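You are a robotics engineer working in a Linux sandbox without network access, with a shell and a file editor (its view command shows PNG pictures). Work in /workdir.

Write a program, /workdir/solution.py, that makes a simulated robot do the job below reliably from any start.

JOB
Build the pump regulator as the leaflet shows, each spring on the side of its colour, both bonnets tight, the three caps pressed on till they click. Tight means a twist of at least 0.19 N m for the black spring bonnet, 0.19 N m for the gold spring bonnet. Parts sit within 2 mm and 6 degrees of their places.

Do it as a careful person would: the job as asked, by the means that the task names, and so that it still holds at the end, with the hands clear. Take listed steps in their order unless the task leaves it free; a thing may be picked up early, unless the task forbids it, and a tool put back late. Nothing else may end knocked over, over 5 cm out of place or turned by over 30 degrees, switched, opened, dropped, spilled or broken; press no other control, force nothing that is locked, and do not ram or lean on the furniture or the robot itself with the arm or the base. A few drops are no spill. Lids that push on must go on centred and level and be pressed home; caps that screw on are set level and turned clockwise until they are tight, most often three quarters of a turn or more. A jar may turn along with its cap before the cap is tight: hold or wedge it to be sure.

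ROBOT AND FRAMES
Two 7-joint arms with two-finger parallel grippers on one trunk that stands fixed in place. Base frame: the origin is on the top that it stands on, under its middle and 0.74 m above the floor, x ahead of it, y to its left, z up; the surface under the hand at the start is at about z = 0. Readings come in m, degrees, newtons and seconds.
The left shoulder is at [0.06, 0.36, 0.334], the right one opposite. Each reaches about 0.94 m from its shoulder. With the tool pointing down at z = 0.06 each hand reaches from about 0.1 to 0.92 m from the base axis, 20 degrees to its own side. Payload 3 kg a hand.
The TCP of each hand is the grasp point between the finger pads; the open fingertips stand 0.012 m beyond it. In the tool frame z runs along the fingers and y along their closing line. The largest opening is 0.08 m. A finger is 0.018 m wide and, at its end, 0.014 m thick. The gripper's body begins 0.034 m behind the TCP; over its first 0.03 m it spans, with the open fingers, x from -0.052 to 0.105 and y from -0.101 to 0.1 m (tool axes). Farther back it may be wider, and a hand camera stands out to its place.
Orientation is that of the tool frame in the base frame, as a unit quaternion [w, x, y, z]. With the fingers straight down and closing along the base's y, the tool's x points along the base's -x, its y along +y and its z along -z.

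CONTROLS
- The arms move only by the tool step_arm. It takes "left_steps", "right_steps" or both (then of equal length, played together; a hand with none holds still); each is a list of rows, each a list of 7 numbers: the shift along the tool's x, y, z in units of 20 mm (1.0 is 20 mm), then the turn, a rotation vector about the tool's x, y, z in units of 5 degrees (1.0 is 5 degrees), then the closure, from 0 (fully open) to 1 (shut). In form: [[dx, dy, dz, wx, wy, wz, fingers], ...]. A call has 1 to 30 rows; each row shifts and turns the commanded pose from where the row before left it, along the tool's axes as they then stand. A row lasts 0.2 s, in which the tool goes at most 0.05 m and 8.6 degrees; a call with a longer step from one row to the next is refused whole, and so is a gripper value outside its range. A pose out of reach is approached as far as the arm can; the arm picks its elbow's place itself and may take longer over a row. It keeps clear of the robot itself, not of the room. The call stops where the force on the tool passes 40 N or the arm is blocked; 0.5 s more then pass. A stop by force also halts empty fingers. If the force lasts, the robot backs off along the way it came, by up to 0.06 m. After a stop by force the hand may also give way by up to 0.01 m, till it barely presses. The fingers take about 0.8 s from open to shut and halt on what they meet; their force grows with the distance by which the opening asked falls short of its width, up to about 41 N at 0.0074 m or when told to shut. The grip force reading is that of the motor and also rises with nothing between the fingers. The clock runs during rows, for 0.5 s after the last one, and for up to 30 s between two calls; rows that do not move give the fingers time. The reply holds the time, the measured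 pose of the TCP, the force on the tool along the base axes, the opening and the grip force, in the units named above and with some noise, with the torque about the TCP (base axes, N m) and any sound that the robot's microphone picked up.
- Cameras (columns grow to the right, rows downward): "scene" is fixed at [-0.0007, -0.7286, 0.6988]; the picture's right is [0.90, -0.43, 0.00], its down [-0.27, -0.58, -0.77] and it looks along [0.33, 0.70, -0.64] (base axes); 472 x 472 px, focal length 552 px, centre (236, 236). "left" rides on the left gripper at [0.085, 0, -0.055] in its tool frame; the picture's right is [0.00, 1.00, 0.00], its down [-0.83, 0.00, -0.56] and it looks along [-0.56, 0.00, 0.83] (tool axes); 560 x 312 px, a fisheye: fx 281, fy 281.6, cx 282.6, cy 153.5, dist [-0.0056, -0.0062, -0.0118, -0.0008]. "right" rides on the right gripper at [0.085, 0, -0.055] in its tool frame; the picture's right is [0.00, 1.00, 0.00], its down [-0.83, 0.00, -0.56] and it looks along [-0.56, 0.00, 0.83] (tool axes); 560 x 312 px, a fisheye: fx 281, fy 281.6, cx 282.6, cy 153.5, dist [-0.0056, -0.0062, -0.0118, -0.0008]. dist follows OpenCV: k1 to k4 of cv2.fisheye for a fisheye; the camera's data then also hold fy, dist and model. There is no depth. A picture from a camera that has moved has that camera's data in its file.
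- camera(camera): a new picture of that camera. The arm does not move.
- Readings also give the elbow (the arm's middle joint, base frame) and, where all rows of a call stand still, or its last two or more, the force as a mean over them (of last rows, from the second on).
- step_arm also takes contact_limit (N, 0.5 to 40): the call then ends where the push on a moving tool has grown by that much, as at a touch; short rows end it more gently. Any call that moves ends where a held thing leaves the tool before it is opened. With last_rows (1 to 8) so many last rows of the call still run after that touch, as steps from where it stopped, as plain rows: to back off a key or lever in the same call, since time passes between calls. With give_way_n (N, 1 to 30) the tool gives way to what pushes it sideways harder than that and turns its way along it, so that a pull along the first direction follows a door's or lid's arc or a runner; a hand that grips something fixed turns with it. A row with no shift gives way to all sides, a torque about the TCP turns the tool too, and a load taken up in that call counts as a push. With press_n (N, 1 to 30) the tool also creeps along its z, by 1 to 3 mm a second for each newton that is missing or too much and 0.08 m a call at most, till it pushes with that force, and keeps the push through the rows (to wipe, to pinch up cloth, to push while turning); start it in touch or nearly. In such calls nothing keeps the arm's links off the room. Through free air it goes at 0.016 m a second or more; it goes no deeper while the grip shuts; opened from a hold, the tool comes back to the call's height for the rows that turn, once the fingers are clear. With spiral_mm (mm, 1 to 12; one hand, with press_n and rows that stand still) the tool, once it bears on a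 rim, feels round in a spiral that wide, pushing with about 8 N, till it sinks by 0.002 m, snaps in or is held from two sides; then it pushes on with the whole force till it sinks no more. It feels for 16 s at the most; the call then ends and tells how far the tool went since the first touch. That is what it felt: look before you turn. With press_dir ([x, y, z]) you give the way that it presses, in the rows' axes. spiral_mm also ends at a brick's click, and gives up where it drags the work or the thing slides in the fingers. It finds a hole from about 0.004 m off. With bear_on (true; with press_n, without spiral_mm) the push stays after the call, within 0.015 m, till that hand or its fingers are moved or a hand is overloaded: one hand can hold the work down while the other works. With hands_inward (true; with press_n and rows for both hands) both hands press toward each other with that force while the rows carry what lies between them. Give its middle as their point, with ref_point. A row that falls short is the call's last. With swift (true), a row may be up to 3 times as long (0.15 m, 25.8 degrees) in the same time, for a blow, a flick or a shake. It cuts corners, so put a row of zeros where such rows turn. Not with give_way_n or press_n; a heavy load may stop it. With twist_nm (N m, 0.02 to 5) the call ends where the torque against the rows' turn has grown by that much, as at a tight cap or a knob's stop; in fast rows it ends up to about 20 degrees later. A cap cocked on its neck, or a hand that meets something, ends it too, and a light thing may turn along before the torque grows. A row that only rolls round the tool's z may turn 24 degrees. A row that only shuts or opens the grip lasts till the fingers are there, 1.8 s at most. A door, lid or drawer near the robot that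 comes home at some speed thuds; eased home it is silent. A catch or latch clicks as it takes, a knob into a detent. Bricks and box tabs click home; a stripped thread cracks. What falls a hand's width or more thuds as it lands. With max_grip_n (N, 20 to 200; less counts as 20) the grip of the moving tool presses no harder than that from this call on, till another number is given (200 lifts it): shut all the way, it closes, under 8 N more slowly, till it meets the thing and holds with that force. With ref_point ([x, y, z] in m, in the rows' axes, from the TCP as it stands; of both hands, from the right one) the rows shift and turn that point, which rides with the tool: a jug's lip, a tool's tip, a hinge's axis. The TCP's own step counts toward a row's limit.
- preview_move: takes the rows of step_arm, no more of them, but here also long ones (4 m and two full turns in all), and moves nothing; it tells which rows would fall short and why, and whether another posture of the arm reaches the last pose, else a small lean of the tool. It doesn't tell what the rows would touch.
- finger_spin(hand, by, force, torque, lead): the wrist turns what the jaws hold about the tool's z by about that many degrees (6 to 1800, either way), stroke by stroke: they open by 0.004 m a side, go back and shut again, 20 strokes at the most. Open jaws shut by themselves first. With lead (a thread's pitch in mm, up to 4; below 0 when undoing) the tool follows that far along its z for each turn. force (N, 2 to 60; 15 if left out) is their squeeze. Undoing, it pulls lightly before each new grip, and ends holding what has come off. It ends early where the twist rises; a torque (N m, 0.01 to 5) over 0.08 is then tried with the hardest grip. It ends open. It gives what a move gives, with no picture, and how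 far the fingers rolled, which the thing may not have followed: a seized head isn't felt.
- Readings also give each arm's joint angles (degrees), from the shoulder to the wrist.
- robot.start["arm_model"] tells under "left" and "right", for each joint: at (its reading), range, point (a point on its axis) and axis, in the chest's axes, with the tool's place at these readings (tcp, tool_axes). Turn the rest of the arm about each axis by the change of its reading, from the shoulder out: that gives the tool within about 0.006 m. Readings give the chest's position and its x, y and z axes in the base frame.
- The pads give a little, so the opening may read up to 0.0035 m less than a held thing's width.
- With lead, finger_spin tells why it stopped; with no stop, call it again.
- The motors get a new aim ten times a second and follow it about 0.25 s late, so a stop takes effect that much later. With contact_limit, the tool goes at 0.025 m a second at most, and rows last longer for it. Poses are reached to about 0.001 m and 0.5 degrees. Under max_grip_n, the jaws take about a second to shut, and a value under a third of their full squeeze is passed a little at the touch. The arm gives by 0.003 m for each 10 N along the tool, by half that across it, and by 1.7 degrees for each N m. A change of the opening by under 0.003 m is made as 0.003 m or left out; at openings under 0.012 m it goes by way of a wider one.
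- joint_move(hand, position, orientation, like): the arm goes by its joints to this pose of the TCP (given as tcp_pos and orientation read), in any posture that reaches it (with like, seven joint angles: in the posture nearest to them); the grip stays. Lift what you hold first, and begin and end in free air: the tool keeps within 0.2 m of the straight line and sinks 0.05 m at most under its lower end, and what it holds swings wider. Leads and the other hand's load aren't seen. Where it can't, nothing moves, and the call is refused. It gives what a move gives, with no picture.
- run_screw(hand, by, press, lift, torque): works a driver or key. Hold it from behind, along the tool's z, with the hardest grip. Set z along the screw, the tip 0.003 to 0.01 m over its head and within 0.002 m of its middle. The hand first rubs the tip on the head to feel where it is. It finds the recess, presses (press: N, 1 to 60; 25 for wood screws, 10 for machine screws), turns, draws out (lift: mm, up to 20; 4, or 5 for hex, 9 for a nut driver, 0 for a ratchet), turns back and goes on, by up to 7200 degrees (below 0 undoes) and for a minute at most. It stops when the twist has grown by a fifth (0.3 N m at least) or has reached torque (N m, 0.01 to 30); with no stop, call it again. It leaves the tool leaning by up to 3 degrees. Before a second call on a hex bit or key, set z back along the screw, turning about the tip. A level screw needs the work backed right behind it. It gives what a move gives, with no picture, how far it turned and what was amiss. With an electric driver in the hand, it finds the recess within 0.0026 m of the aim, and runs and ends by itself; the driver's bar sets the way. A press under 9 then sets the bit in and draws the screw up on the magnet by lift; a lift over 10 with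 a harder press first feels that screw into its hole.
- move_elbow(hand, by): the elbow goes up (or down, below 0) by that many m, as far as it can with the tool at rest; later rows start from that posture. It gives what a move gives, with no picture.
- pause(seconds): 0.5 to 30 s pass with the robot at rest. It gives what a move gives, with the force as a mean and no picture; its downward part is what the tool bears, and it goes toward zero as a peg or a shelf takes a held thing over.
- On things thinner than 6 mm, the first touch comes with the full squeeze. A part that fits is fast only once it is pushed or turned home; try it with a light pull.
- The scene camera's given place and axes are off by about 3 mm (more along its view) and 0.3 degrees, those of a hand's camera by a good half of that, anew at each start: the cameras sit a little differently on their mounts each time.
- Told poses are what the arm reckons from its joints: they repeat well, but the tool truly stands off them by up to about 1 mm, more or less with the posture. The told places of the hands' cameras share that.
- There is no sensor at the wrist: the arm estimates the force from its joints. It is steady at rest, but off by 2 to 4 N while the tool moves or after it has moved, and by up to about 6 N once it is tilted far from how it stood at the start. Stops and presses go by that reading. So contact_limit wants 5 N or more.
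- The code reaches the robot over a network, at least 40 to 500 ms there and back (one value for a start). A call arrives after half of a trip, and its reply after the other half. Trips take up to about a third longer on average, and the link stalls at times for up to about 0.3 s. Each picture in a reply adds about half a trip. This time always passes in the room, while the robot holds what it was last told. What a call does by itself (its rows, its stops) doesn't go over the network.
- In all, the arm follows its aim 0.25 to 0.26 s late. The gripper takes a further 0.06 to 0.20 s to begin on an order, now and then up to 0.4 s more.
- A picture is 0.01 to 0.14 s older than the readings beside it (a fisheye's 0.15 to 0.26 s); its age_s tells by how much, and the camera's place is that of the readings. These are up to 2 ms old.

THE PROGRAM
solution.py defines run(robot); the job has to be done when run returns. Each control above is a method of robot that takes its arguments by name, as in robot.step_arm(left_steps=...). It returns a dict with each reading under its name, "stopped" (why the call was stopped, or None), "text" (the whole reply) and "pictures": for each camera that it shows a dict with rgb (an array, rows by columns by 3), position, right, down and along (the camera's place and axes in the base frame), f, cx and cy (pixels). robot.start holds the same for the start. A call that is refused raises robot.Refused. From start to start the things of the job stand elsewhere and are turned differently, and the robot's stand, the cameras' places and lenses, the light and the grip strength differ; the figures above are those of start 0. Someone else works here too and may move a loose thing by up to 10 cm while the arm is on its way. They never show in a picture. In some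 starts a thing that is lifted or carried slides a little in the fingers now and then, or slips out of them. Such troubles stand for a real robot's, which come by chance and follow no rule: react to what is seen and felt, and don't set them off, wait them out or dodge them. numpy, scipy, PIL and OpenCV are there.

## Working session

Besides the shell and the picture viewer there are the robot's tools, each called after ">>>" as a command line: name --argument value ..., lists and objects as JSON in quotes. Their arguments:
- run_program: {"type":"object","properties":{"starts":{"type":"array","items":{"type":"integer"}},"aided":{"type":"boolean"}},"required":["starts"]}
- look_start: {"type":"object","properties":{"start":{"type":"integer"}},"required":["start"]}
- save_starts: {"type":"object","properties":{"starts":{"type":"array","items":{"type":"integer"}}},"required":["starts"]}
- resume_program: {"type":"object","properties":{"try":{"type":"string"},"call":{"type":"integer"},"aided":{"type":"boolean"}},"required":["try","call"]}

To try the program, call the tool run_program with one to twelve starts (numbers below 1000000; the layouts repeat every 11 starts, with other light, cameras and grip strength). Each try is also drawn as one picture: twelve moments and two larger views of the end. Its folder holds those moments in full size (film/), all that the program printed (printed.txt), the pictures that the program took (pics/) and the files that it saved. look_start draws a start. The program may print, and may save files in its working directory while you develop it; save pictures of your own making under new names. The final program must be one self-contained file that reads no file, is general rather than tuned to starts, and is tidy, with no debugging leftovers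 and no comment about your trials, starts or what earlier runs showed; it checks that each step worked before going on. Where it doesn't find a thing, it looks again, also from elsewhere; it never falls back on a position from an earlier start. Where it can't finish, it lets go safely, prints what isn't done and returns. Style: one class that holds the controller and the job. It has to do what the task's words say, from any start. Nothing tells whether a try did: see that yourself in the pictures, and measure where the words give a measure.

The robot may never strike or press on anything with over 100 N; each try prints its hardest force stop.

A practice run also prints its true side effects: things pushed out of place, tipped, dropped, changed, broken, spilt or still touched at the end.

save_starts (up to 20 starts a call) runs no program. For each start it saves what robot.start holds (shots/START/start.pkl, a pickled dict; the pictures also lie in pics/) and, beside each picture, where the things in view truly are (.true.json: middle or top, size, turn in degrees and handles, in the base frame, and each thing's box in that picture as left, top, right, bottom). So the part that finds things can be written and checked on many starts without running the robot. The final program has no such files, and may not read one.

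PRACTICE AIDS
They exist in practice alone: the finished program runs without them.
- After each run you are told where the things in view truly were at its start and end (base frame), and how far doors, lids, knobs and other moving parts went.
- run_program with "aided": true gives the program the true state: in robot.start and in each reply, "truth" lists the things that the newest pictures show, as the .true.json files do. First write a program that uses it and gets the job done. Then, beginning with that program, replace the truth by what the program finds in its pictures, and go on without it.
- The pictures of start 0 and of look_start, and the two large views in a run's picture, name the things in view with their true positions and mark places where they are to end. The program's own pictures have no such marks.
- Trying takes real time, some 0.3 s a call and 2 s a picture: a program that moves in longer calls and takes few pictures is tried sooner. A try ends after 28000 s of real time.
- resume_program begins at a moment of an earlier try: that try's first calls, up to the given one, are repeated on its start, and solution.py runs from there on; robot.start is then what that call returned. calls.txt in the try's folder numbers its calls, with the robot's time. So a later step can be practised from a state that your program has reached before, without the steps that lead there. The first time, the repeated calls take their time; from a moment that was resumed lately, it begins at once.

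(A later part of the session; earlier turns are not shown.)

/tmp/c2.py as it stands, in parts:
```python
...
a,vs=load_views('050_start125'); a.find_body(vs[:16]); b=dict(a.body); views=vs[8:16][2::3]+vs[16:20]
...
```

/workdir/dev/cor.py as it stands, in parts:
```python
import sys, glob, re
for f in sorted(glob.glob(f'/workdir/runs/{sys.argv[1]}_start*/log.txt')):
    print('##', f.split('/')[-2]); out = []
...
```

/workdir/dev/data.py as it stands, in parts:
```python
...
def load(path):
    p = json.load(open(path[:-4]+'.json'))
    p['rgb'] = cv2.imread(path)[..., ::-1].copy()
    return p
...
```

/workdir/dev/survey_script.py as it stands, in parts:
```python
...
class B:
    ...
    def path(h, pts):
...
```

```bash
cd /workdir && for f in runs/*/log.txt; do awk -v f=$f '/^=====/{s=$0} /passed its limit|CLINGS|no room for the strokes/{gsub(/\(the readings.*/,""); gsub(/stopped in row.*changed.*/,"contact"); print f" | "substr(s,7,22)" | "$0}' $f; done | sed 's/runs\///; s/\/log.txt//' | cut -c1-230; echo; grep -c "spin " runs/*/log.txt | awk -F: '{s+=$2} END{print s" spins"}'; sed -n '/swing left \[-11.3/,/UPSET/p' runs/063_start162/log.txt | cut -c1-330 | head -20; grep -n "" runs/063_start162/calls.txt | awk -F'[ :]' '$3>1250 && $3<1330'
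```

```text
014_start10 | gold spring bonnet |    shut [0.3245 0.4314 0.034 ] F [ 0.3 -0.6 -0.1] T [0.14, -0.07, -0.11] w 0.0538 1.4 stopped in row 1 (right hand): the force on the tool passed its limit at 42 N 
016_start10 | gold spring bonnet |    spin [0.319  0.0324 0.1391] F [  3.9  -7.9 -14.8] T [0.17, -0.06, 0.04] w 0.0382 23.4 the force on the tool passed its limit at 48 N 
016_start10 | gold spring bonnet |    SAY ['stops so far: 1, the hardest at 48 N', 'stopped: the force on the tool passed its limit at 48 N 
020_start38 | ('pressure spool', 1,  |    spiral sunk 33.0 [0.3204 0.0785 0.0894] F [-0.7  0.8  0.5] T [-0.2, -0.02, 0.12] w 0.011 31.0 stopped in row 2 (left hand): the force on the tool passed its limit at 40 N 
020_start38 | ('pressure spool', 1,  |     ['the left tool went since the first touch: [-0.002, 0.0, -0.0335]', 'stops so far: 1, the hardest at 40 N', 'stopped in row 2 (left hand): the force on the tool passed its limit at 40 N 
027_start51 | pressure spool 1 321.0 |    spiral sunk 34.8 [0.3204 0.1781 0.0894] F [ 0.2  0.4 -0.6] T [-0.06, 0.07, 0.0] w 0.0108 44.3 stopped in row 2 (left hand): the force on the tool passed its limit at 50 N 
027_start51 | pressure spool 1 321.0 |     ['stops so far: 1, the hardest at 50 N', 'stopped in row 2 (left hand): the force on the tool passed its limit at 50 N 
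028_start48 | black spring bonnet 1  |    peck (0, 0) sunk 58.9 of 51.0 [0.3191 0.1781 0.1365] F [ 1.2 -0.2 -3.8] T [-0.04, 0.22, 0.09] w 0.0347 37.8 stopped in row 3 (left hand): the force on the tool passed its limit at 40 N 
028_start48 | red tamper cap 1 1073. |    shut [0.421  0.3495 0.0173] F [0.2 1.1 0.9] T [-0.13, 0.06, -0.01] w 0.0201 38.1 stopped in row 1 (left hand): the force on the tool passed its limit at 40 N 
028_start49 | pressure spool 1 262.9 |    spiral sunk 34.6 [0.3196 0.0779 0.0897] F [ 1.4 -0.2  2.1] T [0.19, 0.17, 0.05] w 0.0109 39.1 stopped in row 2 (left hand): the force on the tool passed its limit at 40 N 
028_start49 | pressure spool 1 262.9 |     ['the left tool went since the first touch: [-0.0005, 0.0002, 0.0]', 'head pan, tilt: [0.4, 69.1]', 'stops so far: 1, the hardest at 40 N', 'stopped in row 2 (left hand): the force on the
028_start49 | spring guide 1 521.5 |    peck (0, 0) sunk 10.0 of 6.5 [0.3207 0.0763 0.1378] F [ 0.6 -2.1  3.6] T [0.35, 0.05, 0.02] w 0.0198 39.0 stopped in row 10 (left hand): the force on the tool passed its limit at 46 N 
028_start49 | spring guide -1 570.2 | swing left [1.2, 1.2, 14.2, 131.6, 25.1, 33.2, -75.5] stopped (left hand): the force on the tool passed its limit at 67 N 
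030_start52 | gold spring bonnet -1  |    spin 40.0 [ 0.3199 -0.0184  0.1349] F [1.5 1.2 1.7] T [0.03, 0.16, 0.08] w 0.0383 30.0 the force on the tool passed its limit at 75 N 
030_start54 | gold spring bonnet -1  |    spin 111.0 [0.3201 0.0345 0.1392] F [-6.4  7.4 22.6] T [0.22, -0.12, 0.04] w 0.0381 35.5 the force on the tool passed its limit at 53 N 
030_start54 | gold spring bonnet -1  |    spin 0.0 [0.3201 0.0345 0.1391] F [ 1.6 -4.9 -6.5] T [0.09, -0.22, 0.08] w 0.0381 35.4 the force on the tool passed its limit at 60 N 
030_start54 | gold spring bonnet -1  |    spin 0.0 [0.3201 0.0345 0.1392] F [ 2.6 -2.7 -0.4] T [0.26, -0.24, 0.01] w 0.0381 35.7 the force on the tool passed its limit at 48 N 
030_start54 | gold spring bonnet -1  |    spin 0.0 [0.3201 0.0345 0.1392] F [ 2.3 -2.6  2.3] T [0.27, -0.17, 0.03] w 0.0381 36.7 the force on the tool passed its limit at 48 N 
030_start54 | gold spring bonnet -1  |    spin 0.0 [0.3201 0.0346 0.1392] F [ 5.3 -6.7 -7.8] T [0.34, -0.08, 0.07] w 0.0381 36.1 the force on the tool passed its limit at 57 N 
030_start54 | gold spring bonnet -1  |    spin 0.0 [0.3201 0.0345 0.1391] F [ 1.9 -4.6 -3.7] T [0.3, -0.18, 0.07] w 0.0381 36.3 the force on the tool passed its limit at 50 N 
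030_start57 | gold spring bonnet -1  | travel left [0.3964 0.428  0.0832] [-17.  33.  -8.] top 0.177 miss 0.2641 stopped in row 2 (left hand): the force on the tool passed its limit at 61 N 
030_start57 | gold spring bonnet -1  | travel left [0.44 0.44 0.36] [-0.  0.  0.] top 0.36 miss 0.369 stopped in row 2 (left hand): the force on the tool passed its limit at 46 N 
030_start57 | gold spring bonnet -1  | travel left [0.3071 0.1839 0.42  ] [-115.    1.   -1.] top 0.42 miss 0.2897 stopped in row 2 (left hand): the force on the tool passed its limit at 50 N 
033_start55 | pressure spool 1 287.0 |    spiral sunk 35.0 [ 0.3186 -0.0216  0.0895] F [-1.2 -0.5 -1.3] T [0.02, -0.18, -0.07] w 0.0109 23.9 stopped in row 2 (left hand): the force on the tool passed its limit at 40 N 
033_start55 | pressure spool 1 287.0 |     ['the left tool went since the first touch: [-0.0012, 0.0006, 0.0001]', 'stops so far: 1, the hardest at 40 N', 'stopped in row 2 (left hand): the force on the tool passed its limit at 40
033_start55 | flow spool -1 343.1 |    spiral sunk 34.7 [ 0.3195 -0.1186  0.0892] F [-0.1 -0.5  2.7] T [-0.05, 0.19, -0.07] w 0.0139 24.0 stopped in row 2 (right hand): the force on the tool passed its limit at 40 N 
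033_start55 | flow spool -1 343.1 |     ['the right tool went since the first touch: [-0.0001, -0.0001, 0.0001]', 'stops so far: 2, the hardest at 40 N', 'stopped in row 2 (right hand): the force on the tool passed its limit at 40
034_start67 | red regulator spring 1 |    peck (0, 0) sunk 6.0 of 2.8 [ 0.3205 -0.0218  0.1175] F [ 0.7 -0.9 -1.8] T [0.11, -0.05, 0.19] w 0.019 29.7 stopped in row 7 (left hand): the force on the tool passed its limit at 45 N 
034_start67 | black spring bonnet 1  |    spin 47.0 [ 0.2985 -0.0222  0.1302] F [0.6 1.1 1.1] T [0.14, -0.02, 0.0] w 0.0504 1.6 the force on the tool passed its limit at 54 N 
038_start66 | black spring bonnet 1  |    spin 40.0 [ 0.32   -0.0218  0.1331] F [-2.6 -3.   1.7] T [0.04, -0.27, -0.05] w 0.0343 19.3 the force on the tool passed its limit at 40 N 
038_start78 | gold spring bonnet -1  |    peck (0, 0) sunk 58.0 of 51.0 [ 0.3193 -0.1175  0.1384] F [-1.8 -0.1 -3.8] T [0.06, -0.1, 0.24] w 0.0382 38.7 stopped in row 2 (right hand): the force on the tool passed its limit at 40 N 
039_start81 | damping jet 0 149.3 |    spiral sunk 10.2 [0.32   0.1306 0.0794] F [ 0.3 -1.4  0.5] T [0.0, 0.01, 0.07] w 0.0118 38.1 stopped in row 2 (left hand): the force on the tool passed its limit at 40 N 
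039_start81 | damping jet 0 149.3 |     ['stops so far: 1, the hardest at 40 N', 'stopped in row 2 (left hand): the force on the tool passed its limit at 40 N 
039_start86 | flow spool -1 283.0 |    spiral sunk 33.8 [ 0.3191 -0.1173  0.0903] F [ 0.7  0.6 -0.8] T [-0.08, 0.17, -0.07] w 0.0142 21.1 stopped in row 2 (right hand): the force on the tool passed its limit at 42 N 
039_start86 | flow spool -1 283.0 |     ['the right tool went since the first touch: [-0.0004, -0.0001, 0.0001]', 'stops so far: 1, the hardest at 42 N', 'stopped in row 2 (right hand): the force on the tool passed its limit at 42
039_start91 | gold spring bonnet -1  | travel right [0.0933 0.1784 0.0794] [79.  0.  0.] top 0.187 miss 0.2218 stopped in row 2 (right hand): the force on the tool passed its limit at 49 N 
039_start91 | gold spring bonnet -1  | travel right [ 0.44 -0.44  0.36] [-0.  0.  0.] top 0.36 miss 0.6786 stopped in row 2 (right hand): the force on the tool passed its limit at 50 N 
039_start91 | gold spring bonnet -1  | travel right [0.3092 0.1847 0.42  ] [61.  0. -0.] top 0.42 miss 0.29 stopped in row 2 (right hand): the force on the tool passed its limit at 47 N 
039_start91 | gold spring bonnet -1  | travel right [0.3092 0.1847 0.42  ] [61. 20.  2.] top 0.42 miss 0.29 stopped in row 2 (right hand): the force on the tool passed its limit at 49 N 
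039_start91 | gold spring bonnet -1  | travel right [0.3092 0.1847 0.42  ] [ 61. -20.  -2.] top 0.42 miss 0.2898 stopped in row 2 (right hand): the force on the tool passed its limit at 63 N 
039_start91 | gold spring bonnet -1  | travel right [0.3092 0.1847 0.42  ] [62. 40.  3.] top 0.42 miss 0.2898 stopped in row 2 (right hand): the force on the tool passed its limit at 67 N 
039_start91 | gold spring bonnet -1  | travel right [ 0.44 -0.44  0.36] [-0.  0.  0.] top 0.36 miss 0.6792 stopped in row 2 (right hand): the force on the tool passed its limit at 48 N 
039_start91 | gold spring bonnet -1  | travel right [0.3078 0.1853 0.42  ] [61. -0.  1.] top 0.42 miss 0.2898 stopped in row 2 (right hand): the force on the tool passed its limit at 49 N 
039_start91 | gold spring bonnet -1  | travel right [0.3078 0.1853 0.42  ] [62. 20.  2.] top 0.42 miss 0.2888 stopped in row 2 (right hand): the force on the tool passed its limit at 59 N 
043_start91 |  |    CLINGS [0.3149 0.1817 0.1295] F [-1.6  1.2 -1. ] T [0.02, -0.13, 0.1] w 0.0474 0.1 contact
044_start100 | green tamper cap -1 11 |    CLINGS [ 0.3175 -0.1178  0.151 ] F [-0.6  0.6  0.2] T [0.11, -0.13, -0.22] w 0.0377 0.4 contact
044_start102 | gold spring bonnet -1  |    peck (0, 0) sunk 58.6 of 51.0 [0.3195 0.0823 0.1366] F [ 2.1  0.3 -0.8] T [0.08, 0.03, 0.19] w 0.0383 42.5 stopped in row 4 (left hand): the force on the tool passed its limit at 40 N 
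044_start103 | green tamper cap -1 12 |    CLINGS [0.3211 0.0822 0.15  ] F [0.5 1.4 1.6] T [-0.13, 0.19, 0.05] w 0.0384 20.2 contact
044_start93 | pressure spool 1 311.9 |    spiral sunk 34.4 [0.3199 0.0777 0.0893] F [ 0.2 -0.3  0.5] T [-0.12, 0.01, -0.01] w 0.0108 29.6 stopped in row 2 (left hand): the force on the tool passed its limit at 46 N 
044_start93 | pressure spool 1 311.9 |     ['stops so far: 1, the hardest at 46 N', 'stopped in row 2 (left hand): the force on the tool passed its limit at 46 N 
044_start96 | gold spring bonnet -1  |    spin 73.0 [ 0.3202 -0.0187  0.1392] F [ 1.8  2.4 -0.5] T [-0.14, 0.14, -0.16] w 0.0382 21.3 the force on the tool passed its limit at 43 N 
044_start98 | jet cap 0 293.1 |    CLINGS [0.3201 0.08   0.0793] F [-0.8  2.8  1. ] T [-0.14, -0.29, -0.05] w 0.0309 0.0 contact
044_start98 | green tamper cap -1 13 |    CLINGS [0.3212 0.032  0.1507] F [1.7 0.9 2.6] T [-0.04, 0.17, 0.09] w 0.0384 0.2 contact
045_start103 | jet cap 0 227.7 |    press 23 [0.3187 0.1302 0.094 ] F [-2.   1.5 -0.8] T [-0.06, -0.18, 0.03] w 0.0 0.0 stopped in row 3 (left hand): the force on the tool passed its limit at 40 N 
050_start116 | red tamper cap 1 1262. |    CLINGS [0.321  0.178  0.1496] F [ 1.9  1.5 -0.2] T [0.11, 0.14, 0.25] w 0.0344 16.4 contact
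050_start120 | green tamper cap -1 10 |    CLINGS [0.3207 0.032  0.1498] F [-0.9 -0.5 -0.4] T [0.14, -0.17, -0.12] w 0.0389 1.5 contact
050_start121 | gold spring bonnet -1  |    peck (0, 0) sunk 58.5 of 51.0 [ 0.3198 -0.1181  0.1377] F [-1.  -0.2 -4.3] T [0.11, -0.06, 0.18] w 0.0389 33.6 stopped in row 3 (right hand): the force on the tool passed its limit at 40 
050_start125 | damping jet 0 195.2 |    spiral sunk 1.3 [0.3198 0.1291 0.0886] F [-0.1 -0.3  0.1] T [0.1, -0.06, 0.15] w 0.0108 30.2 stopped in row 2 (left hand): the force on the tool passed its limit at 40 N 
050_start125 | damping jet 0 195.2 |     ['the left tool went since the first touch: [0.0, 0.0002, 0.0003]', 'stops so far: 1, the hardest at 40 N', 'stopped in row 2 (left hand): the force on the tool passed its limit at 40 N 
050_start125 | damping jet 0 195.2 |    spiral sunk 1.7 [0.324  0.1324 0.0882] F [-0.3 -0.9  1.1] T [-0.08, 0.0, 0.11] w 0.0109 29.9 stopped in row 2 (left hand): the force on the tool passed its limit at 40 N 
050_start125 | damping jet 0 195.2 |     ['the left tool went since the first touch: [0.0006, 0.003, -0.0001]', 'stops so far: 2, the hardest at 40 N', 'stopped in row 2 (left hand): the force on the tool passed its limit at 40 N 
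050_start125 | damping jet 0 195.2 |    spiral sunk 4.0 [0.3203 0.1296 0.0883] F [-1.1  1.2 -0.2] T [0.01, -0.08, 0.25] w 0.0109 29.7 stopped in row 2 (left hand): the force on the tool passed its limit at 58 N 
050_start125 | damping jet 0 195.2 |     ['the left tool went since the first touch: [-0.0023, 0.0008, 0.0]', 'stops so far: 3, the hardest at 58 N', 'stopped in row 2 (left hand): the force on the tool passed its limit at 58 N 
050_start125 | damping jet 0 195.2 |    spiral sunk 3.8 [0.3222 0.1287 0.0882] F [-0.5  0.2  0.4] T [-0.09, 0.09, 0.12] w 0.0108 29.9 stopped in row 2 (left hand): the force on the tool passed its limit at 40 N 
050_start125 | damping jet 0 195.2 |     ['the left tool went since the first touch: [0.0, 0.0, 0.0]', 'stops so far: 4, the hardest at 58 N', 'stopped in row 2 (left hand): the force on the tool passed its limit at 40 N 
050_start125 | damping jet 0 195.2 |    spiral sunk 1.5 [0.3196 0.1278 0.0883] F [-1.3  1.5  0.2] T [-0.12, -0.17, 0.16] w 0.0108 30.5 stopped in row 2 (left hand): the force on the tool passed its limit at 40 N 
050_start125 | damping jet 0 195.2 |     ['the left tool went since the first touch: [-0.0013, -0.0009, -0.0006]', 'stops so far: 5, the hardest at 58 N', 'stopped in row 2 (left hand): the force on the tool passed its limit at 40
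050_start125 | damping jet 0 195.2 |    spiral sunk 4.9 [0.3164 0.129  0.0886] F [1.  0.3 1.1] T [-0.07, 0.0, 0.12] w 0.0108 30.2 stopped in row 2 (left hand): the force on the tool passed its limit at 40 N 
050_start125 | damping jet 0 195.2 |     ['the left tool went since the first touch: [-0.0036, 0.0, -0.0026]', 'stops so far: 6, the hardest at 58 N', 'stopped in row 2 (left hand): the force on the tool passed its limit at 40 N 
050_start125 | jet cap 0 761.4 |    spiral sunk -13.1 [0.3223 0.1304 0.1054] F [0.4 1.6 1.2] T [-0.05, 0.03, 0.18] w 0.0168 29.7 stopped in row 2 (left hand): the force on the tool passed its limit at 40 N 
050_start125 | jet cap 0 761.4 |     ['the left tool went since the first touch: [0.0011, 0.0018, 0.0]', 'stops so far: 8, the hardest at 58 N', 'stopped in row 2 (left hand): the force on the tool passed its limit at 40 N 
050_start125 | jet cap 0 761.4 |    peck (-2, 0) sunk -7.5 of 3.0 [0.3223 0.1282 0.0998] F [-0.8  0.2 -1.4] T [0.16, 0.0, 0.04] w 0.0169 29.7 stopped in row 2 (left hand): the force on the tool passed its limit at 54 N 
051_start129 | jet cap 0 226.2 |    CLINGS [0.3187 0.0307 0.0795] F [ 1.  -0.6  1.6] T [0.21, 0.11, 0.06] w 0.0311 0.1 stopped in row 3 (left hand): the force on the tool passed its limit at 40 N 
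051_start129 | red tamper cap 1 1516. |    CLINGS [0.3198 0.0772 0.1506] F [-0.3  2.5  0.8] T [-0.14, 0.06, -0.25] w 0.0344 0.4 contact
051_start129 | green tamper cap -1 15 |    CLINGS [ 0.3215 -0.018   0.1506] F [1.7 1.  2.1] T [-0.01, 0.19, -0.18] w 0.0381 0.1 contact
051_start131 | black spring bonnet 1  |    spin 460.0 [0.3192 0.1272 0.1351] F [-0.9  0.1 -0.4] T [0.02, 0.06, -0.13] w 0.035 30.6 the arm has no room for the strokes t 943.4
051_start136 | jet cap 0 214.8 |    CLINGS [0.3195 0.1305 0.0793] F [ 0.2 -1.1  1.2] T [0.08, 0.03, -0.02] w 0.0308 0.1 stopped in row 2 (left hand): the force on the tool passed its limit at 40 N 
051_start137 | green tamper cap -1 14 |    CLINGS [ 0.321  -0.0181  0.1504] F [-0.5  0.4  0.9] T [0.11, 0.2, -0.14] w 0.0377 0.1 contact
052_start128 | red tamper cap 1 1158. |    CLINGS [0.3199 0.1781 0.1506] F [-1.4 -1.7  2.9] T [0.27, -0.03, 0.09] w 0.0343 0.3 contact
052_start128 | green tamper cap -1 11 |    CLINGS [0.3212 0.0817 0.1508] F [-2.8  0.7  2.2] T [-0.04, -0.12, -0.03] w 0.0378 0.4 contact
052_start139 | jet cap 0 284.8 |    spiral sunk 10.5 [0.3206 0.1304 0.0822] F [1.2 0.  1.1] T [0.39, 0.36, 0.15] w 0.0168 30.9 stopped in row 2 (left hand): the force on the tool passed its limit at 59 N 
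052_start139 | jet cap 0 284.8 |     ['the left tool went since the first touch: [0.0007, 0.001, -0.0077]', 'stops so far: 1, the hardest at 59 N', 'stopped in row 2 (left hand): the force on the tool passed its limit at 59 N 
052_start139 | jet cap 0 284.8 |    press 16 [0.3206 0.1301 0.0823] F [-1.1  1.1  1.2] T [0.32, 0.18, 0.09] w 0.0168 30.8 stopped in row 6 (left hand): the force on the tool passed its limit at 46 N 
052_start141 | jet cap 0 199.7 |    CLINGS [ 0.3196 -0.0698  0.0792] F [ 1.   0.  -2.4] T [0.14, 0.07, 0.02] w 0.0304 0.2 stopped in row 2 (left hand): the force on the tool passed its limit at 40 N 
052_start142 | spring guide 1 680.9 |    peck (0, 0) sunk 12.2 of 6.5 [0.3206 0.1288 0.1358] F [ 0.8 -0.3  0.5] T [0.27, 0.13, -0.18] w 0.0198 21.9 stopped in row 10 (right hand): the force on the tool passed its limit at 40 N 
052_start145 | spring guide 1 746.9 |    peck (0, 0) sunk 10.1 of 6.5 [0.3207 0.1795 0.1378] F [1.2 0.4 1.5] T [0.16, 0.29, -0.08] w 0.0197 40.4 stopped in row 10 (right hand): the force on the tool passed its limit at 40 N 
052_start148 | jet cap 0 251.2 |    CLINGS [0.3203 0.0302 0.0797] F [ 0.8 -2.   1. ] T [0.19, -0.04, -0.07] w 0.0307 0.0 stopped in row 2 (right hand): the force on the tool passed its limit at 40 N 
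053_start148 |  |    up [0.3203 0.0297 0.0797] F [ 0.4 -2.3 -0.6] T [0.15, -0.06, -0.03] w 0.0307 0.1 stopped in row 1 (right hand): the force on the tool passed its limit at 40 N 
055_start159 | flow spool -1 361.8 |    spiral sunk 34.4 [ 0.3189 -0.0183  0.0893] F [-2.2  0.2  1.7] T [0.03, -0.33, -0.1] w 0.0138 43.1 stopped in row 2 (left hand): the force on the tool passed its limit at 40 N 
055_start159 | flow spool -1 361.8 |     ['stops so far: 1, the hardest at 40 N', 'stopped in row 2 (left hand): the force on the tool passed its limit at 40 N 
063_start162 | gold spring bonnet -1  |    spin 601.0 [ 0.3199 -0.0175  0.1309] F [-1.2 -7.9 -0.6] T [-0.04, 0.17, -0.07] w 0.0388 19.6 the force on the tool passed its limit at 106 N 
063_start162 | gold spring bonnet -1  |    CLINGS [ 0.3256 -0.0152  0.1311] F [ 2.  -0.3 -0.4] T [0.02, 0.11, -0.2] w 0.0512 0.0 contact
063_start162 | gold spring bonnet -1  |    CLINGS [ 0.3253 -0.0153  0.1311] F [ 3.8  0.8 -0.2] T [0.05, 0.05, -0.19] w 0.0504 0.0 contact

554 spins
swing left [-11.3, -29.5, -0.5, 143.7, -0.2, 65.7, -11.7] None 1254.3
  try 0.0 left [ 0.32  -0.018  0.134] [0 0 0] 0.055
chosen after 0
travel left [ 0.32  -0.018  0.179] [-0.  0.  0.] top 0.36 miss 0.0006 None [12.9, -0.3, 42.6, 144.8, 0.3, 35.3, 55.2]
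   elbow [12.9, -0.4, 42.6, 144.9, 0.4, 35.3, 55.2] 1260.2
   arrived 0.035 [ 0.6 -0.6 -0.2]
   arrived 0.0 [0.4 0.4 0.2]
   spin 601.0 [ 0.3199 -0.0175  0.1309] F [-1.2 -7.9 -0.6] T [-0.04, 0.17, -0.07] w 0.0388 19.6 the force on the tool passed its limit at 106 N (the readings are from after the stop); the commanded pose is now the measured one t 1297.4
   CLINGS [ 0.3256 -0.0152  0.1311] F [ 2.  -0.3 -0.4] T [0.02, 0.11, -0.2] w 0.0512 0.0 stopped in row 3 (left hand): the force on the tool changed by as much as was asked; the commanded pose now lies on the row's line, as far along as the tool got t 1299.8
   CLINGS [ 0.3253 -0.0153  0.1311] F [ 3.8  0.8 -0.2] T [0.05, 0.05, -0.19] w 0.0504 0.0 stopped in row 2 (left hand): the force on the tool changed by as much as was asked; the commanded pose now lies on the row's line, as far along as the tool got t 1302.8
  [pic 10 finish t=1309.5]
   shows gold spring bonnet 0.45 [np.float64(0.67)]
UPSET the bonnet is not tight yet
656:656 1251.6 s joint_move
657:657 1254.3 s joint_move
658:658 1254.5 s preview_move
659:659 1259.2 s step_arm
660:660 1260.2 s move_elbow
661:661 1261.3 s step_arm
662:662 1262.2 s step_arm
663:663 1263.0 s step_arm
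664:664 1265.2 s step_arm
665:665 1266.0 s step_arm
666:666 1266.9 s step_arm
667:667 1297.4 s finger_spin
668:668 1298.7 s step_arm
669:669 1299.8 s step_arm
670:670 1300.8 s step_arm
671:671 1301.7 s step_arm
672:672 1302.8 s step_arm
673:673 1304.5 s step_arm
674:674 1305.8 s step_arm
675:675 1307.1 s step_arm
676:676 1308.3 s step_arm
677:677 1309.5 s pause
678:678 1309.7 s camera
679:679 1310.1 s preview_move
680:680 1316.8 s step_arm
681:681 1319.1 s step_arm
682:682 1325.1 s joint_move
683:683 1325.5 s preview_move
```

```bash
cd /workdir && cat > solution.py <<'E'
import numpy as np
def show(tag, r):
    print(tag, '\n'.join(l for l in r['text'].split('\n') if not l.startswith(('right', 'chest', 'truth')))[:1200])
    for t in r.get('truth') or []:
        if any(k in t['name'] for k in ('gold',)): print('   ', t['name'], t['centre'], t.get('tilt'), t.get('turn'))
def run(robot):
    show('start', robot.start)
    show('cam', robot.camera(camera='left'))
    robot.camera(camera='scene')
    show('open', robot.step_arm(left_steps=[[0,0,0,0,0,0,0.35]]))
    robot.pause(seconds=0.5)
    show('cam', robot.camera(camera='left'))
E
```

```text
(no output)
```

>>> resume_program --try "063_start162" --call 667 --aided true

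```text
start 162: the program ran to its end; ended at 1301 s after 5 calls; force stops 1, the hardest at 106 N; side effects: rg bonnet green is still touched; picture: runs/064_start162/film.png
truly, at the start (base frame, m): pressure spool middle [0.225, -0.211, 0.033], turned -83.0 degrees; spring seat middle [0.376, 0.257, 0.008], turned 117.0 degrees; red regulator spring middle [0.345, -0.161, 0.018], turned 70.0 degrees; spring guide middle [0.357, -0.355, 0.011], turned 172.0 degrees; flow spool middle [0.316, 0.276, 0.027], turned -5.0 degrees; spring seat middle [0.399, 0.053, 0.008], turned 66.0 degrees; green regulator spring middle [0.335, 0.159, 0.018], turned 35.0 degrees; black spring bonnet middle [0.399, 0.134, 0.017], turned -104.0 degrees; red tamper cap middle [0.229, 0.147, 0.009], turned -116.0 degrees; gold spring bonnet middle [0.237, 0.007, 0.019], turned -105.0 degrees; green tamper cap middle [0.376, -0.245, 0.009], turned -94.0 degrees; jet cap middle [0.171, -0.02, 0.012], turned 14.0 degrees; regulator leaflet middle [0.567, 0.135, 0.133], turned -94.0 degrees; left spool carrier middle [0.231, -0.261, 0.009], turned -83.0 degrees
truly, at the end (base frame, m): black spring bonnet middle [0.32, 0.078, 0.109], turned 136.0 degrees; red tamper cap middle [0.229, 0.147, 0.009], turned -116.0 degrees; gold spring bonnet middle [0.32, -0.018, 0.111], turned 162.0 degrees; green tamper cap middle [0.376, -0.245, 0.009], turned -94.0 degrees; jet cap middle [0.32, 0.03, 0.071], turned 173.0 degrees; regulator leaflet middle [0.567, 0.135, 0.133], turned -94.0 degrees; left spool carrier middle [0.231, -0.261, 0.009], turned -83.0 degrees; right spool carrier middle [0.23, 0.27, 0.009], turned -90.0 degrees; valve coil middle [0.364, -0.86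, 0.022], turned -90.0 degrees; valve coil middle [0.364, -0.935, 0.022], turned -90.0 degrees
start t: 1297.4
left_tcp_pos: [0.32, -0.0176, 0.131]
left_orientation: [0.002, 0.832, -0.554, 0.0]
left_contact_force: [-1.2, -7.9, -0.6]
left_torque: [-0.04, 0.17, -0.07]
left_grip_width: 0.0388
left_grasp_force: 19.5
left_joint angles: [-22.0, 26.4, 72.8, 142.7, -43.9, 37.5, -161.0]
left_elbow: [0.2397, 0.3481, 0.606]
stops so far: 1, the hardest at 106 N
stopped: the force on the tool passed its limit at 106 N (the readings are from after the stop); the commanded pose is now the measured one
fingers rolled: 601.0
strokes: 4
    gold spring bonnet [0.32, -0.018, 0.111] 0 None
cam taken
    gold spring bonnet [0.32, -0.018, 0.111] 0 None
open t: 1299.2
left_tcp_pos: [0.3244, -0.0155, 0.1311]
left_orientation: [0.001, 0.838, -0.545, -0.001]
left_contact_force: [9.6, 3.3, -0.6]
left_mean force: [6.69, 1.81, -0.53]
left_torque: [0.0, -0.04, -0.13]
left_grip_width: 0.0488
left_grasp_force: 0.0
left_joint angles: [-22.1, 26.3, 72.4, 142.5, -43.7, 37.5, -160.6]
left_elbow: [0.2397, 0.3481, 0.606]
left joints allow a turn about the tool's z of: [60.0, -300.0]
stops so far: 1, the hardest at 106 N
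    gold spring bonnet [0.32, -0.018, 0.111] 0 None
cam taken
    gold spring bonnet [0.32, -0.018, 0.111] 0 None
```

```bash
cd /workdir && cat runs/064_start162/printed.txt; python3 - <<'E'
import cv2,numpy as np,glob,os
ps=sorted(glob.glob('runs/064_start162/pics/*.png'))
ims=[]
for p in ps:
    im=cv2.imread(p); im=cv2.resize(im[112:312,130:440],(930,600),interpolation=cv2.INTER_CUBIC) if 'scene' not in p else cv2.resize(im[60:364,:],(930,600))
    cv2.putText(im,os.path.basename(p),(5,30),0,0.7,(0,0,255),2); ims.append(im)
while len(ims)%2: ims.append(ims[0]*0)
cv2.imwrite('/tmp/a.png',np.vstack([np.hstack(ims[k:k+2]) for k in range(0,len(ims),2)]))
E
```

```text
start t: 1297.4
left_tcp_pos: [0.32, -0.0176, 0.131]
left_orientation: [0.002, 0.832, -0.554, 0.0]
left_contact_force: [-1.2, -7.9, -0.6]
left_torque: [-0.04, 0.17, -0.07]
left_grip_width: 0.0388
left_grasp_force: 19.5
left_joint angles: [-22.0, 26.4, 72.8, 142.7, -43.9, 37.5, -161.0]
left_elbow: [0.2397, 0.3481, 0.606]
stops so far: 1, the hardest at 106 N
stopped: the force on the tool passed its limit at 106 N (the readings are from after the stop); the commanded pose is now the measured one
fingers rolled: 601.0
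strokes: 4
    gold spring bonnet [0.32, -0.018, 0.111] 0 None
cam taken
    gold spring bonnet [0.32, -0.018, 0.111] 0 None
open t: 1299.2
left_tcp_pos: [0.3244, -0.0155, 0.1311]
left_orientation: [0.001, 0.838, -0.545, -0.001]
left_contact_force: [9.6, 3.3, -0.6]
left_mean force: [6.69, 1.81, -0.53]
left_torque: [0.0, -0.04, -0.13]
left_grip_width: 0.0488
left_grasp_force: 0.0
left_joint angles: [-22.1, 26.3, 72.4, 142.5, -43.7, 37.5, -160.6]
left_elbow: [0.2397, 0.3481, 0.606]
left joints allow a turn about the tool's z of: [60.0, -300.0]
stops so far: 1, the hardest at 106 N
    gold spring bonnet [0.32, -0.018, 0.111] 0 None
cam taken
    gold spring bonnet [0.32, -0.018, 0.111] 0 None
```

View /tmp/a.png

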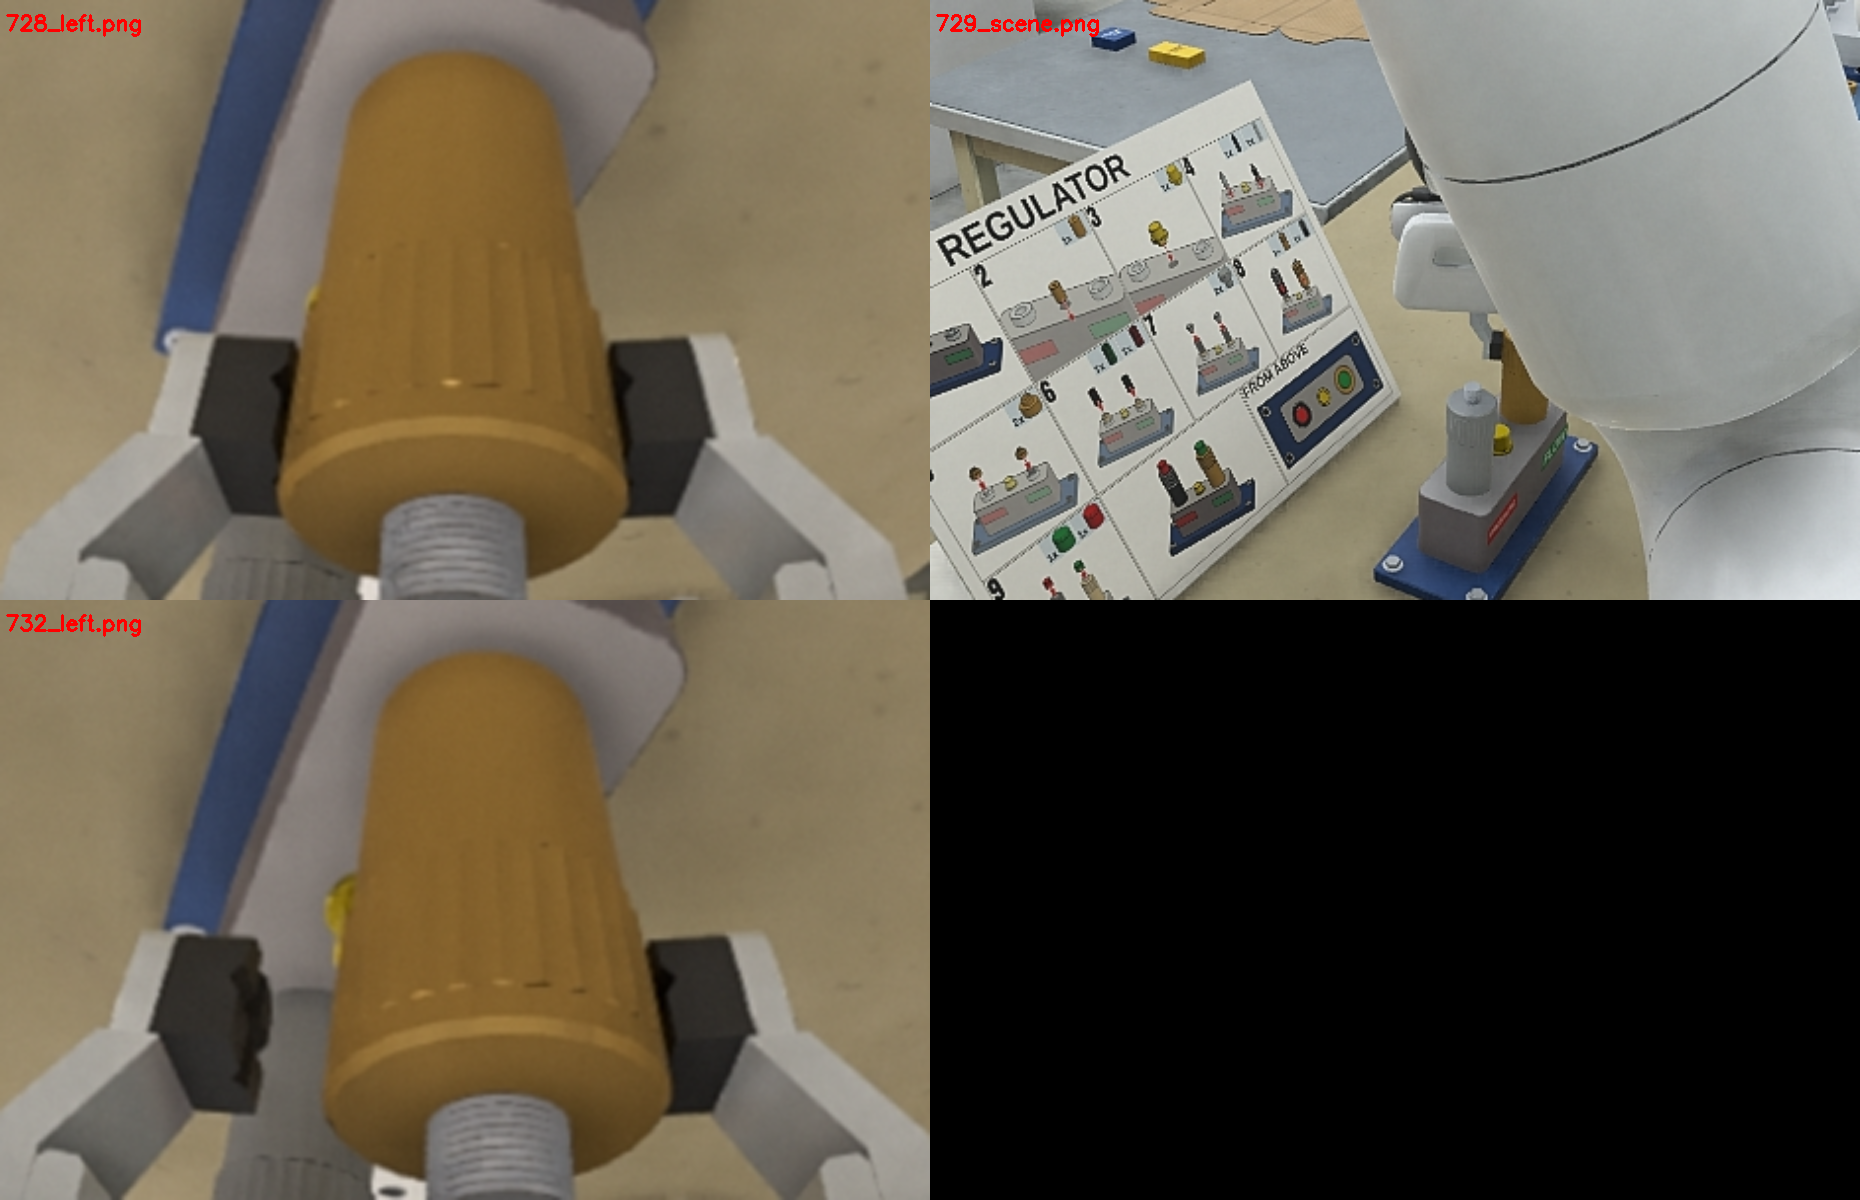

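```bash
cd /workdir && cat > solution.py <<'E'
import numpy as np
H = 'left'
def show(tag, r):
    print(tag, r['t'], r[H + '_tcp_pos'], r[H + '_joint angles'], r[H + '_contact_force'], r[H + '_grip_width'], r.get('fingers rolled'), r.get('strokes'), r.get(H + ' joints allow a turn about the tool\'s z of'), str(r['stopped'])[:70])
def run(robot):
    print(robot.start.get('arm_model', {}).get(H, {}).get('range'))
    show('start', robot.start)
    for by in (20, 60, 90, 90, 90, 90, 170, -610, 720, -720, 720, -720, 720, -720, 720, -720, 720, -720):
        show('spin %d' % by, robot.finger_spin(hand=H, by=by, force=30, torque=0.3, lead=1.5 * np.sign(by)))
E
python3 - <<'E'
import pickle,glob
s=pickle.load(open(glob.glob('/workdir/shots/*/start.pkl')[0],'rb')); print(s['arm_model']['left']['range'])
E
```

```text
[[-164.0, 164.0], [-99.0, 99.0], [-164.0, 164.0], [6.0, 174.0], [-164.0, 164.0], [-33.0, 179.0], [-209.0, 119.0]]
```

>>> resume_program --try "063_start162" --call 666 --aided true

```text
start 162: the program ran to its end; ended at 1870 s after 18 calls; force stops 0; side effects: none; picture: runs/065_start162/film.png
truly, at the start (base frame, m): pressure spool middle [0.225, -0.211, 0.033], turned -83.0 degrees; spring seat middle [0.376, 0.257, 0.008], turned 117.0 degrees; red regulator spring middle [0.345, -0.161, 0.018], turned 70.0 degrees; spring guide middle [0.357, -0.355, 0.011], turned 172.0 degrees; flow spool middle [0.316, 0.276, 0.027], turned -5.0 degrees; spring seat middle [0.399, 0.053, 0.008], turned 66.0 degrees; green regulator spring middle [0.335, 0.159, 0.018], turned 35.0 degrees; black spring bonnet middle [0.399, 0.134, 0.017], turned -104.0 degrees; red tamper cap middle [0.229, 0.147, 0.009], turned -116.0 degrees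; gold spring bonnet middle [0.237, 0.007, 0.019], turned -105.0 degrees; green tamper cap middle [0.376, -0.245, 0.009], turned -94.0 degrees; jet cap middle [0.171, -0.02, 0.012], turned 14.0 degrees; regulator leaflet middle [0.567, 0.135, 0.133], turned -94.0 degrees; left spool carrier middle [0.231, -0.261, 0.009], turned -83.0 degrees
truly, at the end (base frame, m): black spring bonnet middle [0.32, 0.078, 0.109], turned 136.0 degrees; gold spring bonnet middle [0.32, -0.018, 0.114], turned 54.0 degrees; green tamper cap middle [0.376, -0.245, 0.009], turned -94.0 degrees; jet cap middle [0.32, 0.03, 0.071], turned 173.0 degrees; left spool carrier middle [0.231, -0.261, 0.009], turned -83.0 degrees; regulator leaflet middle [0.567, 0.135, 0.133], turned -94.0 degrees; right spool carrier middle [0.23, 0.27, 0.009], turned -90.0 degrees; valve coil middle [0.364, -0.86, 0.022], turned -90.0 degrees; valve coil middle [0.364, -0.935, 0.022], turned -90.0 degrees
164.0], [-33.0, 179.0], [-209.0, 119.0]]
start 1266.9 [0.3205, -0.0173, 0.134] [14.2, 8.0, 39.8, 145.4, -10.7, 28.8, 63.0] [-0.1, -0.8, 0.4] 0.0552 None None [310.0, -60.0] None
spin 20 1272.3 [0.3206, -0.0182, 0.1339] [12.0, 8.4, 41.8, 145.3, -11.6, 28.9, 43.9] [-0.3, -1.6, 0.6] 0.06 20.0 1 None None
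spin 60 1278.8 [0.3203, -0.0184, 0.1336] [9.9, 8.8, 43.9, 145.2, -13.0, 29.0, -15.1] [-0.2, 0.3, 0.0] 0.06 60.0 1 None None
spin 90 1286.4 [0.3197, -0.018, 0.1331] [1.2, 10.5, 52.1, 145.1, -17.1, 29.5, -102.2] [0.0, -0.6, -0.1] 0.06 90.0 2 None None
spin 90 1294.0 [0.3201, -0.0176, 0.1336] [-17.1, 19.2, 68.7, 143.8, -33.8, 33.6, -180.6] [0.6, -1.2, -0.1] 0.06 90.0 2 None None
spin 90 1307.9 [0.3213, -0.0181, 0.1341] [-23.0, 27.7, 74.1, 142.1, -45.4, 39.3, -202.7] [-1.7, -1.0, -1.1] 0.0592 90.0 2 None None
spin 90 1329.7 [0.32, -0.0178, 0.1335] [-21.2, 24.7, 72.5, 142.7, -42.0, 37.2, -175.3] [0.4, -0.8, -0.2] 0.0588 90.0 2 None None
spin 170 1353.4 [0.3201, -0.018, 0.1327] [-20.9, 24.6, 72.2, 142.8, -42.0, 37.2, -165.0] [0.7, -0.9, -0.5] 0.0588 170.0 3 None None
spin -610 1392.6 [0.32, -0.018, 0.135] [25.2, 6.9, 29.4, 145.2, -7.8, 29.2, 60.8] [-0.7, -1.3, -0.6] 0.06 -610.0 4 None None
spin 720 1435.1 [0.32, -0.0181, 0.1317] [3.5, 10.5, 49.9, 144.9, -17.7, 29.7, -112.7] [-0.9, -1.1, -0.4] 0.0596 720.0 5 None None
spin -720 1487.7 [0.3202, -0.0179, 0.1348] [30.1, 6.7, 24.6, 145.2, -5.5, 29.1, 58.5] [-0.3, -1.3, 0.3] 0.0596 -720.0 5 None None
spin 720 1530.5 [0.32, -0.0179, 0.1319] [10.9, 9.0, 42.9, 145.1, -12.9, 29.2, -116.2] [-0.6, -0.6, -0.7] 0.0596 720.0 5 None None
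spin -720 1583.1 [0.3194, -0.0182, 0.1362] [31.4, 6.3, 23.4, 145.3, -3.7, 29.2, 56.7] [0.5, -0.4, -0.3] 0.0596 -720.0 5 None None
spin 720 1627.1 [0.3203, -0.0179, 0.1333] [7.0, 9.4, 46.6, 144.9, -12.8, 29.6, -118.0] [0.7, -1.0, -0.5] 0.0592 720.0 5 None None
spin -720 1679.7 [0.3199, -0.0183, 0.136] [30.8, 6.3, 23.9, 145.7, -4.7, 28.5, 56.7] [-1.3, -0.8, -0.8] 0.0584 -720.0 5 None None
spin 720 1722.6 [0.3205, -0.018, 0.132] [8.4, 9.3, 45.1, 145.2, -12.0, 28.8, -119.2] [0.6, -0.8, 0.6] 0.0584 720.0 5 None None
spin -720 1774.8 [0.3201, -0.0181, 0.1354] [31.4, 6.4, 23.3, 145.6, -4.9, 28.3, 56.8] [-1.0, -2.0, -0.3] 0.0584 -720.0 5 None None
spin 720 1817.7 [0.3199, -0.0179, 0.1312] [8.2, 9.4, 45.3, 145.4, -12.4, 28.5, -118.7] [-1.1, -1.7, -0.6] 0.0584 720.0 5 None None
spin -720 1870.0 [0.3202, -0.0181, 0.1348] [31.9, 6.4, 22.9, 145.7, -5.9, 28.1, 57.6] [-0.1, -1.4, -0.9] 0.0584 -720.0 5 None None
```

```bash
cd /workdir && cat runs/065_start162/printed.txt
```

```text
[[-164.0, 164.0], [-99.0, 99.0], [-164.0, 164.0], [6.0, 174.0], [-164.0, 164.0], [-33.0, 179.0], [-209.0, 119.0]]
start 1266.9 [0.3205, -0.0173, 0.134] [14.2, 8.0, 39.8, 145.4, -10.7, 28.8, 63.0] [-0.1, -0.8, 0.4] 0.0552 None None [310.0, -60.0] None
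spin 20 1272.3 [0.3206, -0.0182, 0.1339] [12.0, 8.4, 41.8, 145.3, -11.6, 28.9, 43.9] [-0.3, -1.6, 0.6] 0.06 20.0 1 None None
spin 60 1278.8 [0.3203, -0.0184, 0.1336] [9.9, 8.8, 43.9, 145.2, -13.0, 29.0, -15.1] [-0.2, 0.3, 0.0] 0.06 60.0 1 None None
spin 90 1286.4 [0.3197, -0.018, 0.1331] [1.2, 10.5, 52.1, 145.1, -17.1, 29.5, -102.2] [0.0, -0.6, -0.1] 0.06 90.0 2 None None
spin 90 1294.0 [0.3201, -0.0176, 0.1336] [-17.1, 19.2, 68.7, 143.8, -33.8, 33.6, -180.6] [0.6, -1.2, -0.1] 0.06 90.0 2 None None
spin 90 1307.9 [0.3213, -0.0181, 0.1341] [-23.0, 27.7, 74.1, 142.1, -45.4, 39.3, -202.7] [-1.7, -1.0, -1.1] 0.0592 90.0 2 None None
spin 90 1329.7 [0.32, -0.0178, 0.1335] [-21.2, 24.7, 72.5, 142.7, -42.0, 37.2, -175.3] [0.4, -0.8, -0.2] 0.0588 90.0 2 None None
spin 170 1353.4 [0.3201, -0.018, 0.1327] [-20.9, 24.6, 72.2, 142.8, -42.0, 37.2, -165.0] [0.7, -0.9, -0.5] 0.0588 170.0 3 None None
spin -610 1392.6 [0.32, -0.018, 0.135] [25.2, 6.9, 29.4, 145.2, -7.8, 29.2, 60.8] [-0.7, -1.3, -0.6] 0.06 -610.0 4 None None
spin 720 1435.1 [0.32, -0.0181, 0.1317] [3.5, 10.5, 49.9, 144.9, -17.7, 29.7, -112.7] [-0.9, -1.1, -0.4] 0.0596 720.0 5 None None
spin -720 1487.7 [0.3202, -0.0179, 0.1348] [30.1, 6.7, 24.6, 145.2, -5.5, 29.1, 58.5] [-0.3, -1.3, 0.3] 0.0596 -720.0 5 None None
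spin 720 1530.5 [0.32, -0.0179, 0.1319] [10.9, 9.0, 42.9, 145.1, -12.9, 29.2, -116.2] [-0.6, -0.6, -0.7] 0.0596 720.0 5 None None
spin -720 1583.1 [0.3194, -0.0182, 0.1362] [31.4, 6.3, 23.4, 145.3, -3.7, 29.2, 56.7] [0.5, -0.4, -0.3] 0.0596 -720.0 5 None None
spin 720 1627.1 [0.3203, -0.0179, 0.1333] [7.0, 9.4, 46.6, 144.9, -12.8, 29.6, -118.0] [0.7, -1.0, -0.5] 0.0592 720.0 5 None None
spin -720 1679.7 [0.3199, -0.0183, 0.136] [30.8, 6.3, 23.9, 145.7, -4.7, 28.5, 56.7] [-1.3, -0.8, -0.8] 0.0584 -720.0 5 None None
spin 720 1722.6 [0.3205, -0.018, 0.132] [8.4, 9.3, 45.1, 145.2, -12.0, 28.8, -119.2] [0.6, -0.8, 0.6] 0.0584 720.0 5 None None
spin -720 1774.8 [0.3201, -0.0181, 0.1354] [31.4, 6.4, 23.3, 145.6, -4.9, 28.3, 56.8] [-1.0, -2.0, -0.3] 0.0584 -720.0 5 None None
spin 720 1817.7 [0.3199, -0.0179, 0.1312] [8.2, 9.4, 45.3, 145.4, -12.4, 28.5, -118.7] [-1.1, -1.7, -0.6] 0.0584 720.0 5 None None
spin -720 1870.0 [0.3202, -0.0181, 0.1348] [31.9, 6.4, 22.9, 145.7, -5.9, 28.1, 57.6] [-0.1, -1.4, -0.9] 0.0584 -720.0 5 None None
```

```bash
cd /workdir && cat > solution.py <<'E'
import numpy as np
H = 'left'
def show(tag, r):
    print(tag, r['t'], r[H + '_tcp_pos'], r[H + '_joint angles'], r[H + '_contact_force'], r[H + '_grip_width'], r.get('fingers rolled'), r.get('strokes'), str(r['stopped'])[:70])
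def run(robot):
    show('start', robot.start)
    for by in (720, -720, 430, -430, 530, -530, 600, -600):
        r = robot.finger_spin(hand=H, by=by, force=30, torque=0.3, lead=1.5 * np.sign(by))
        show('spin %d' % by, r)
        if r['stopped']: break
E
grep -h "spin 720" runs/05[125]*/log.txt | head -3; cat dev/sum.py | head -30
```

```text
   spin 720.0 [0.321  0.1776 0.1414] F [-1.  -2.1 -0.6] T [0.33, -0.31, -0.14] w 0.0542 0.1 None t 1150.8
   spin 720.0 [0.3203 0.1767 0.1434] F [ 0.4 -3.  -1.1] T [0.43, -0.24, 0.19] w 0.0521 0.1 None t 1203.0
   spin 720.0 [0.3201 0.0822 0.1338] F [-0.1  0.   0.4] T [0.14, 0.18, -0.01] w 0.0583 0.0 None t 1410.0
"""One compact report per run: only what was out of the ordinary, and the extremes of the checks."""
import sys,re,glob,collections
for run in sys.argv[1:]:
  for d in sorted(glob.glob('/workdir/runs/'+run+'*')):
    L=open(d+'/log.txt').read().replace('np.float64','').replace('np.float32','').split('\n')
    step='survey'; ev=collections.OrderedDict(); lo={}; pecks=collections.Counter(); press={}; spin=collections.Counter(); end=''; cal=[]
    def low(k,v): lo[k]=min(lo.get(k,9),v)
    def add(x): ev.setdefault(step,[]).append(x)
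    for l in L:
        w=l.split()
        if not w: continue
        if w[0]=='=====': step=' '.join(w[1:-1])
        elif w[0]=='UPSET': add(' '.join(w[1:]).replace('the part ',''))
        elif w[0] in('LOST','TOUCH','CLINGS'): add(w[0])
        elif w[0]=='look' : add('LR')
        elif w[0]=='set': add('set'+w[2])
        elif w[0]=='leaflet' and step!='survey': add('SURVEY')
        elif w[0]=='calibrated': cal.append(round(float(w[-1]),2))
        elif w[0]=='peck': pecks[step]+=1
        elif w[0]=='press': press[step]=w[1]
        elif w[0]=='spin': spin[step]+=float(w[1])
        elif w[0]=='twist' and 'torque grew' not in l: add('NOT TIGHT')
        elif w[0]=='travel' and (' None ' not in l or float(re.search(r'miss (\S+)',l).group(1))>0.008): add('TRAVEL '+l[l.index('miss'):][:70])
        elif w[0]=='swing' and ' None ' not in l: add('SWING')
        elif w[0] in('sits','shows'):
            m=re.match(r'\s*\w+ ([a-z ]+) ([0-9.]+)',l); low(w[0]+' '+m.group(1).split()[-1],float(m.group(2)))
            if w[0]=='sits':
                z=float(re.search(r'\[([^\]]*)\]',l).group(1).split()[2])
                if z<-1.5: add('slid %.1f'%z)
        elif w[0]=='confirm': low('confirm',float(re.search(r'edges (\S+)',l).group(1)))
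```

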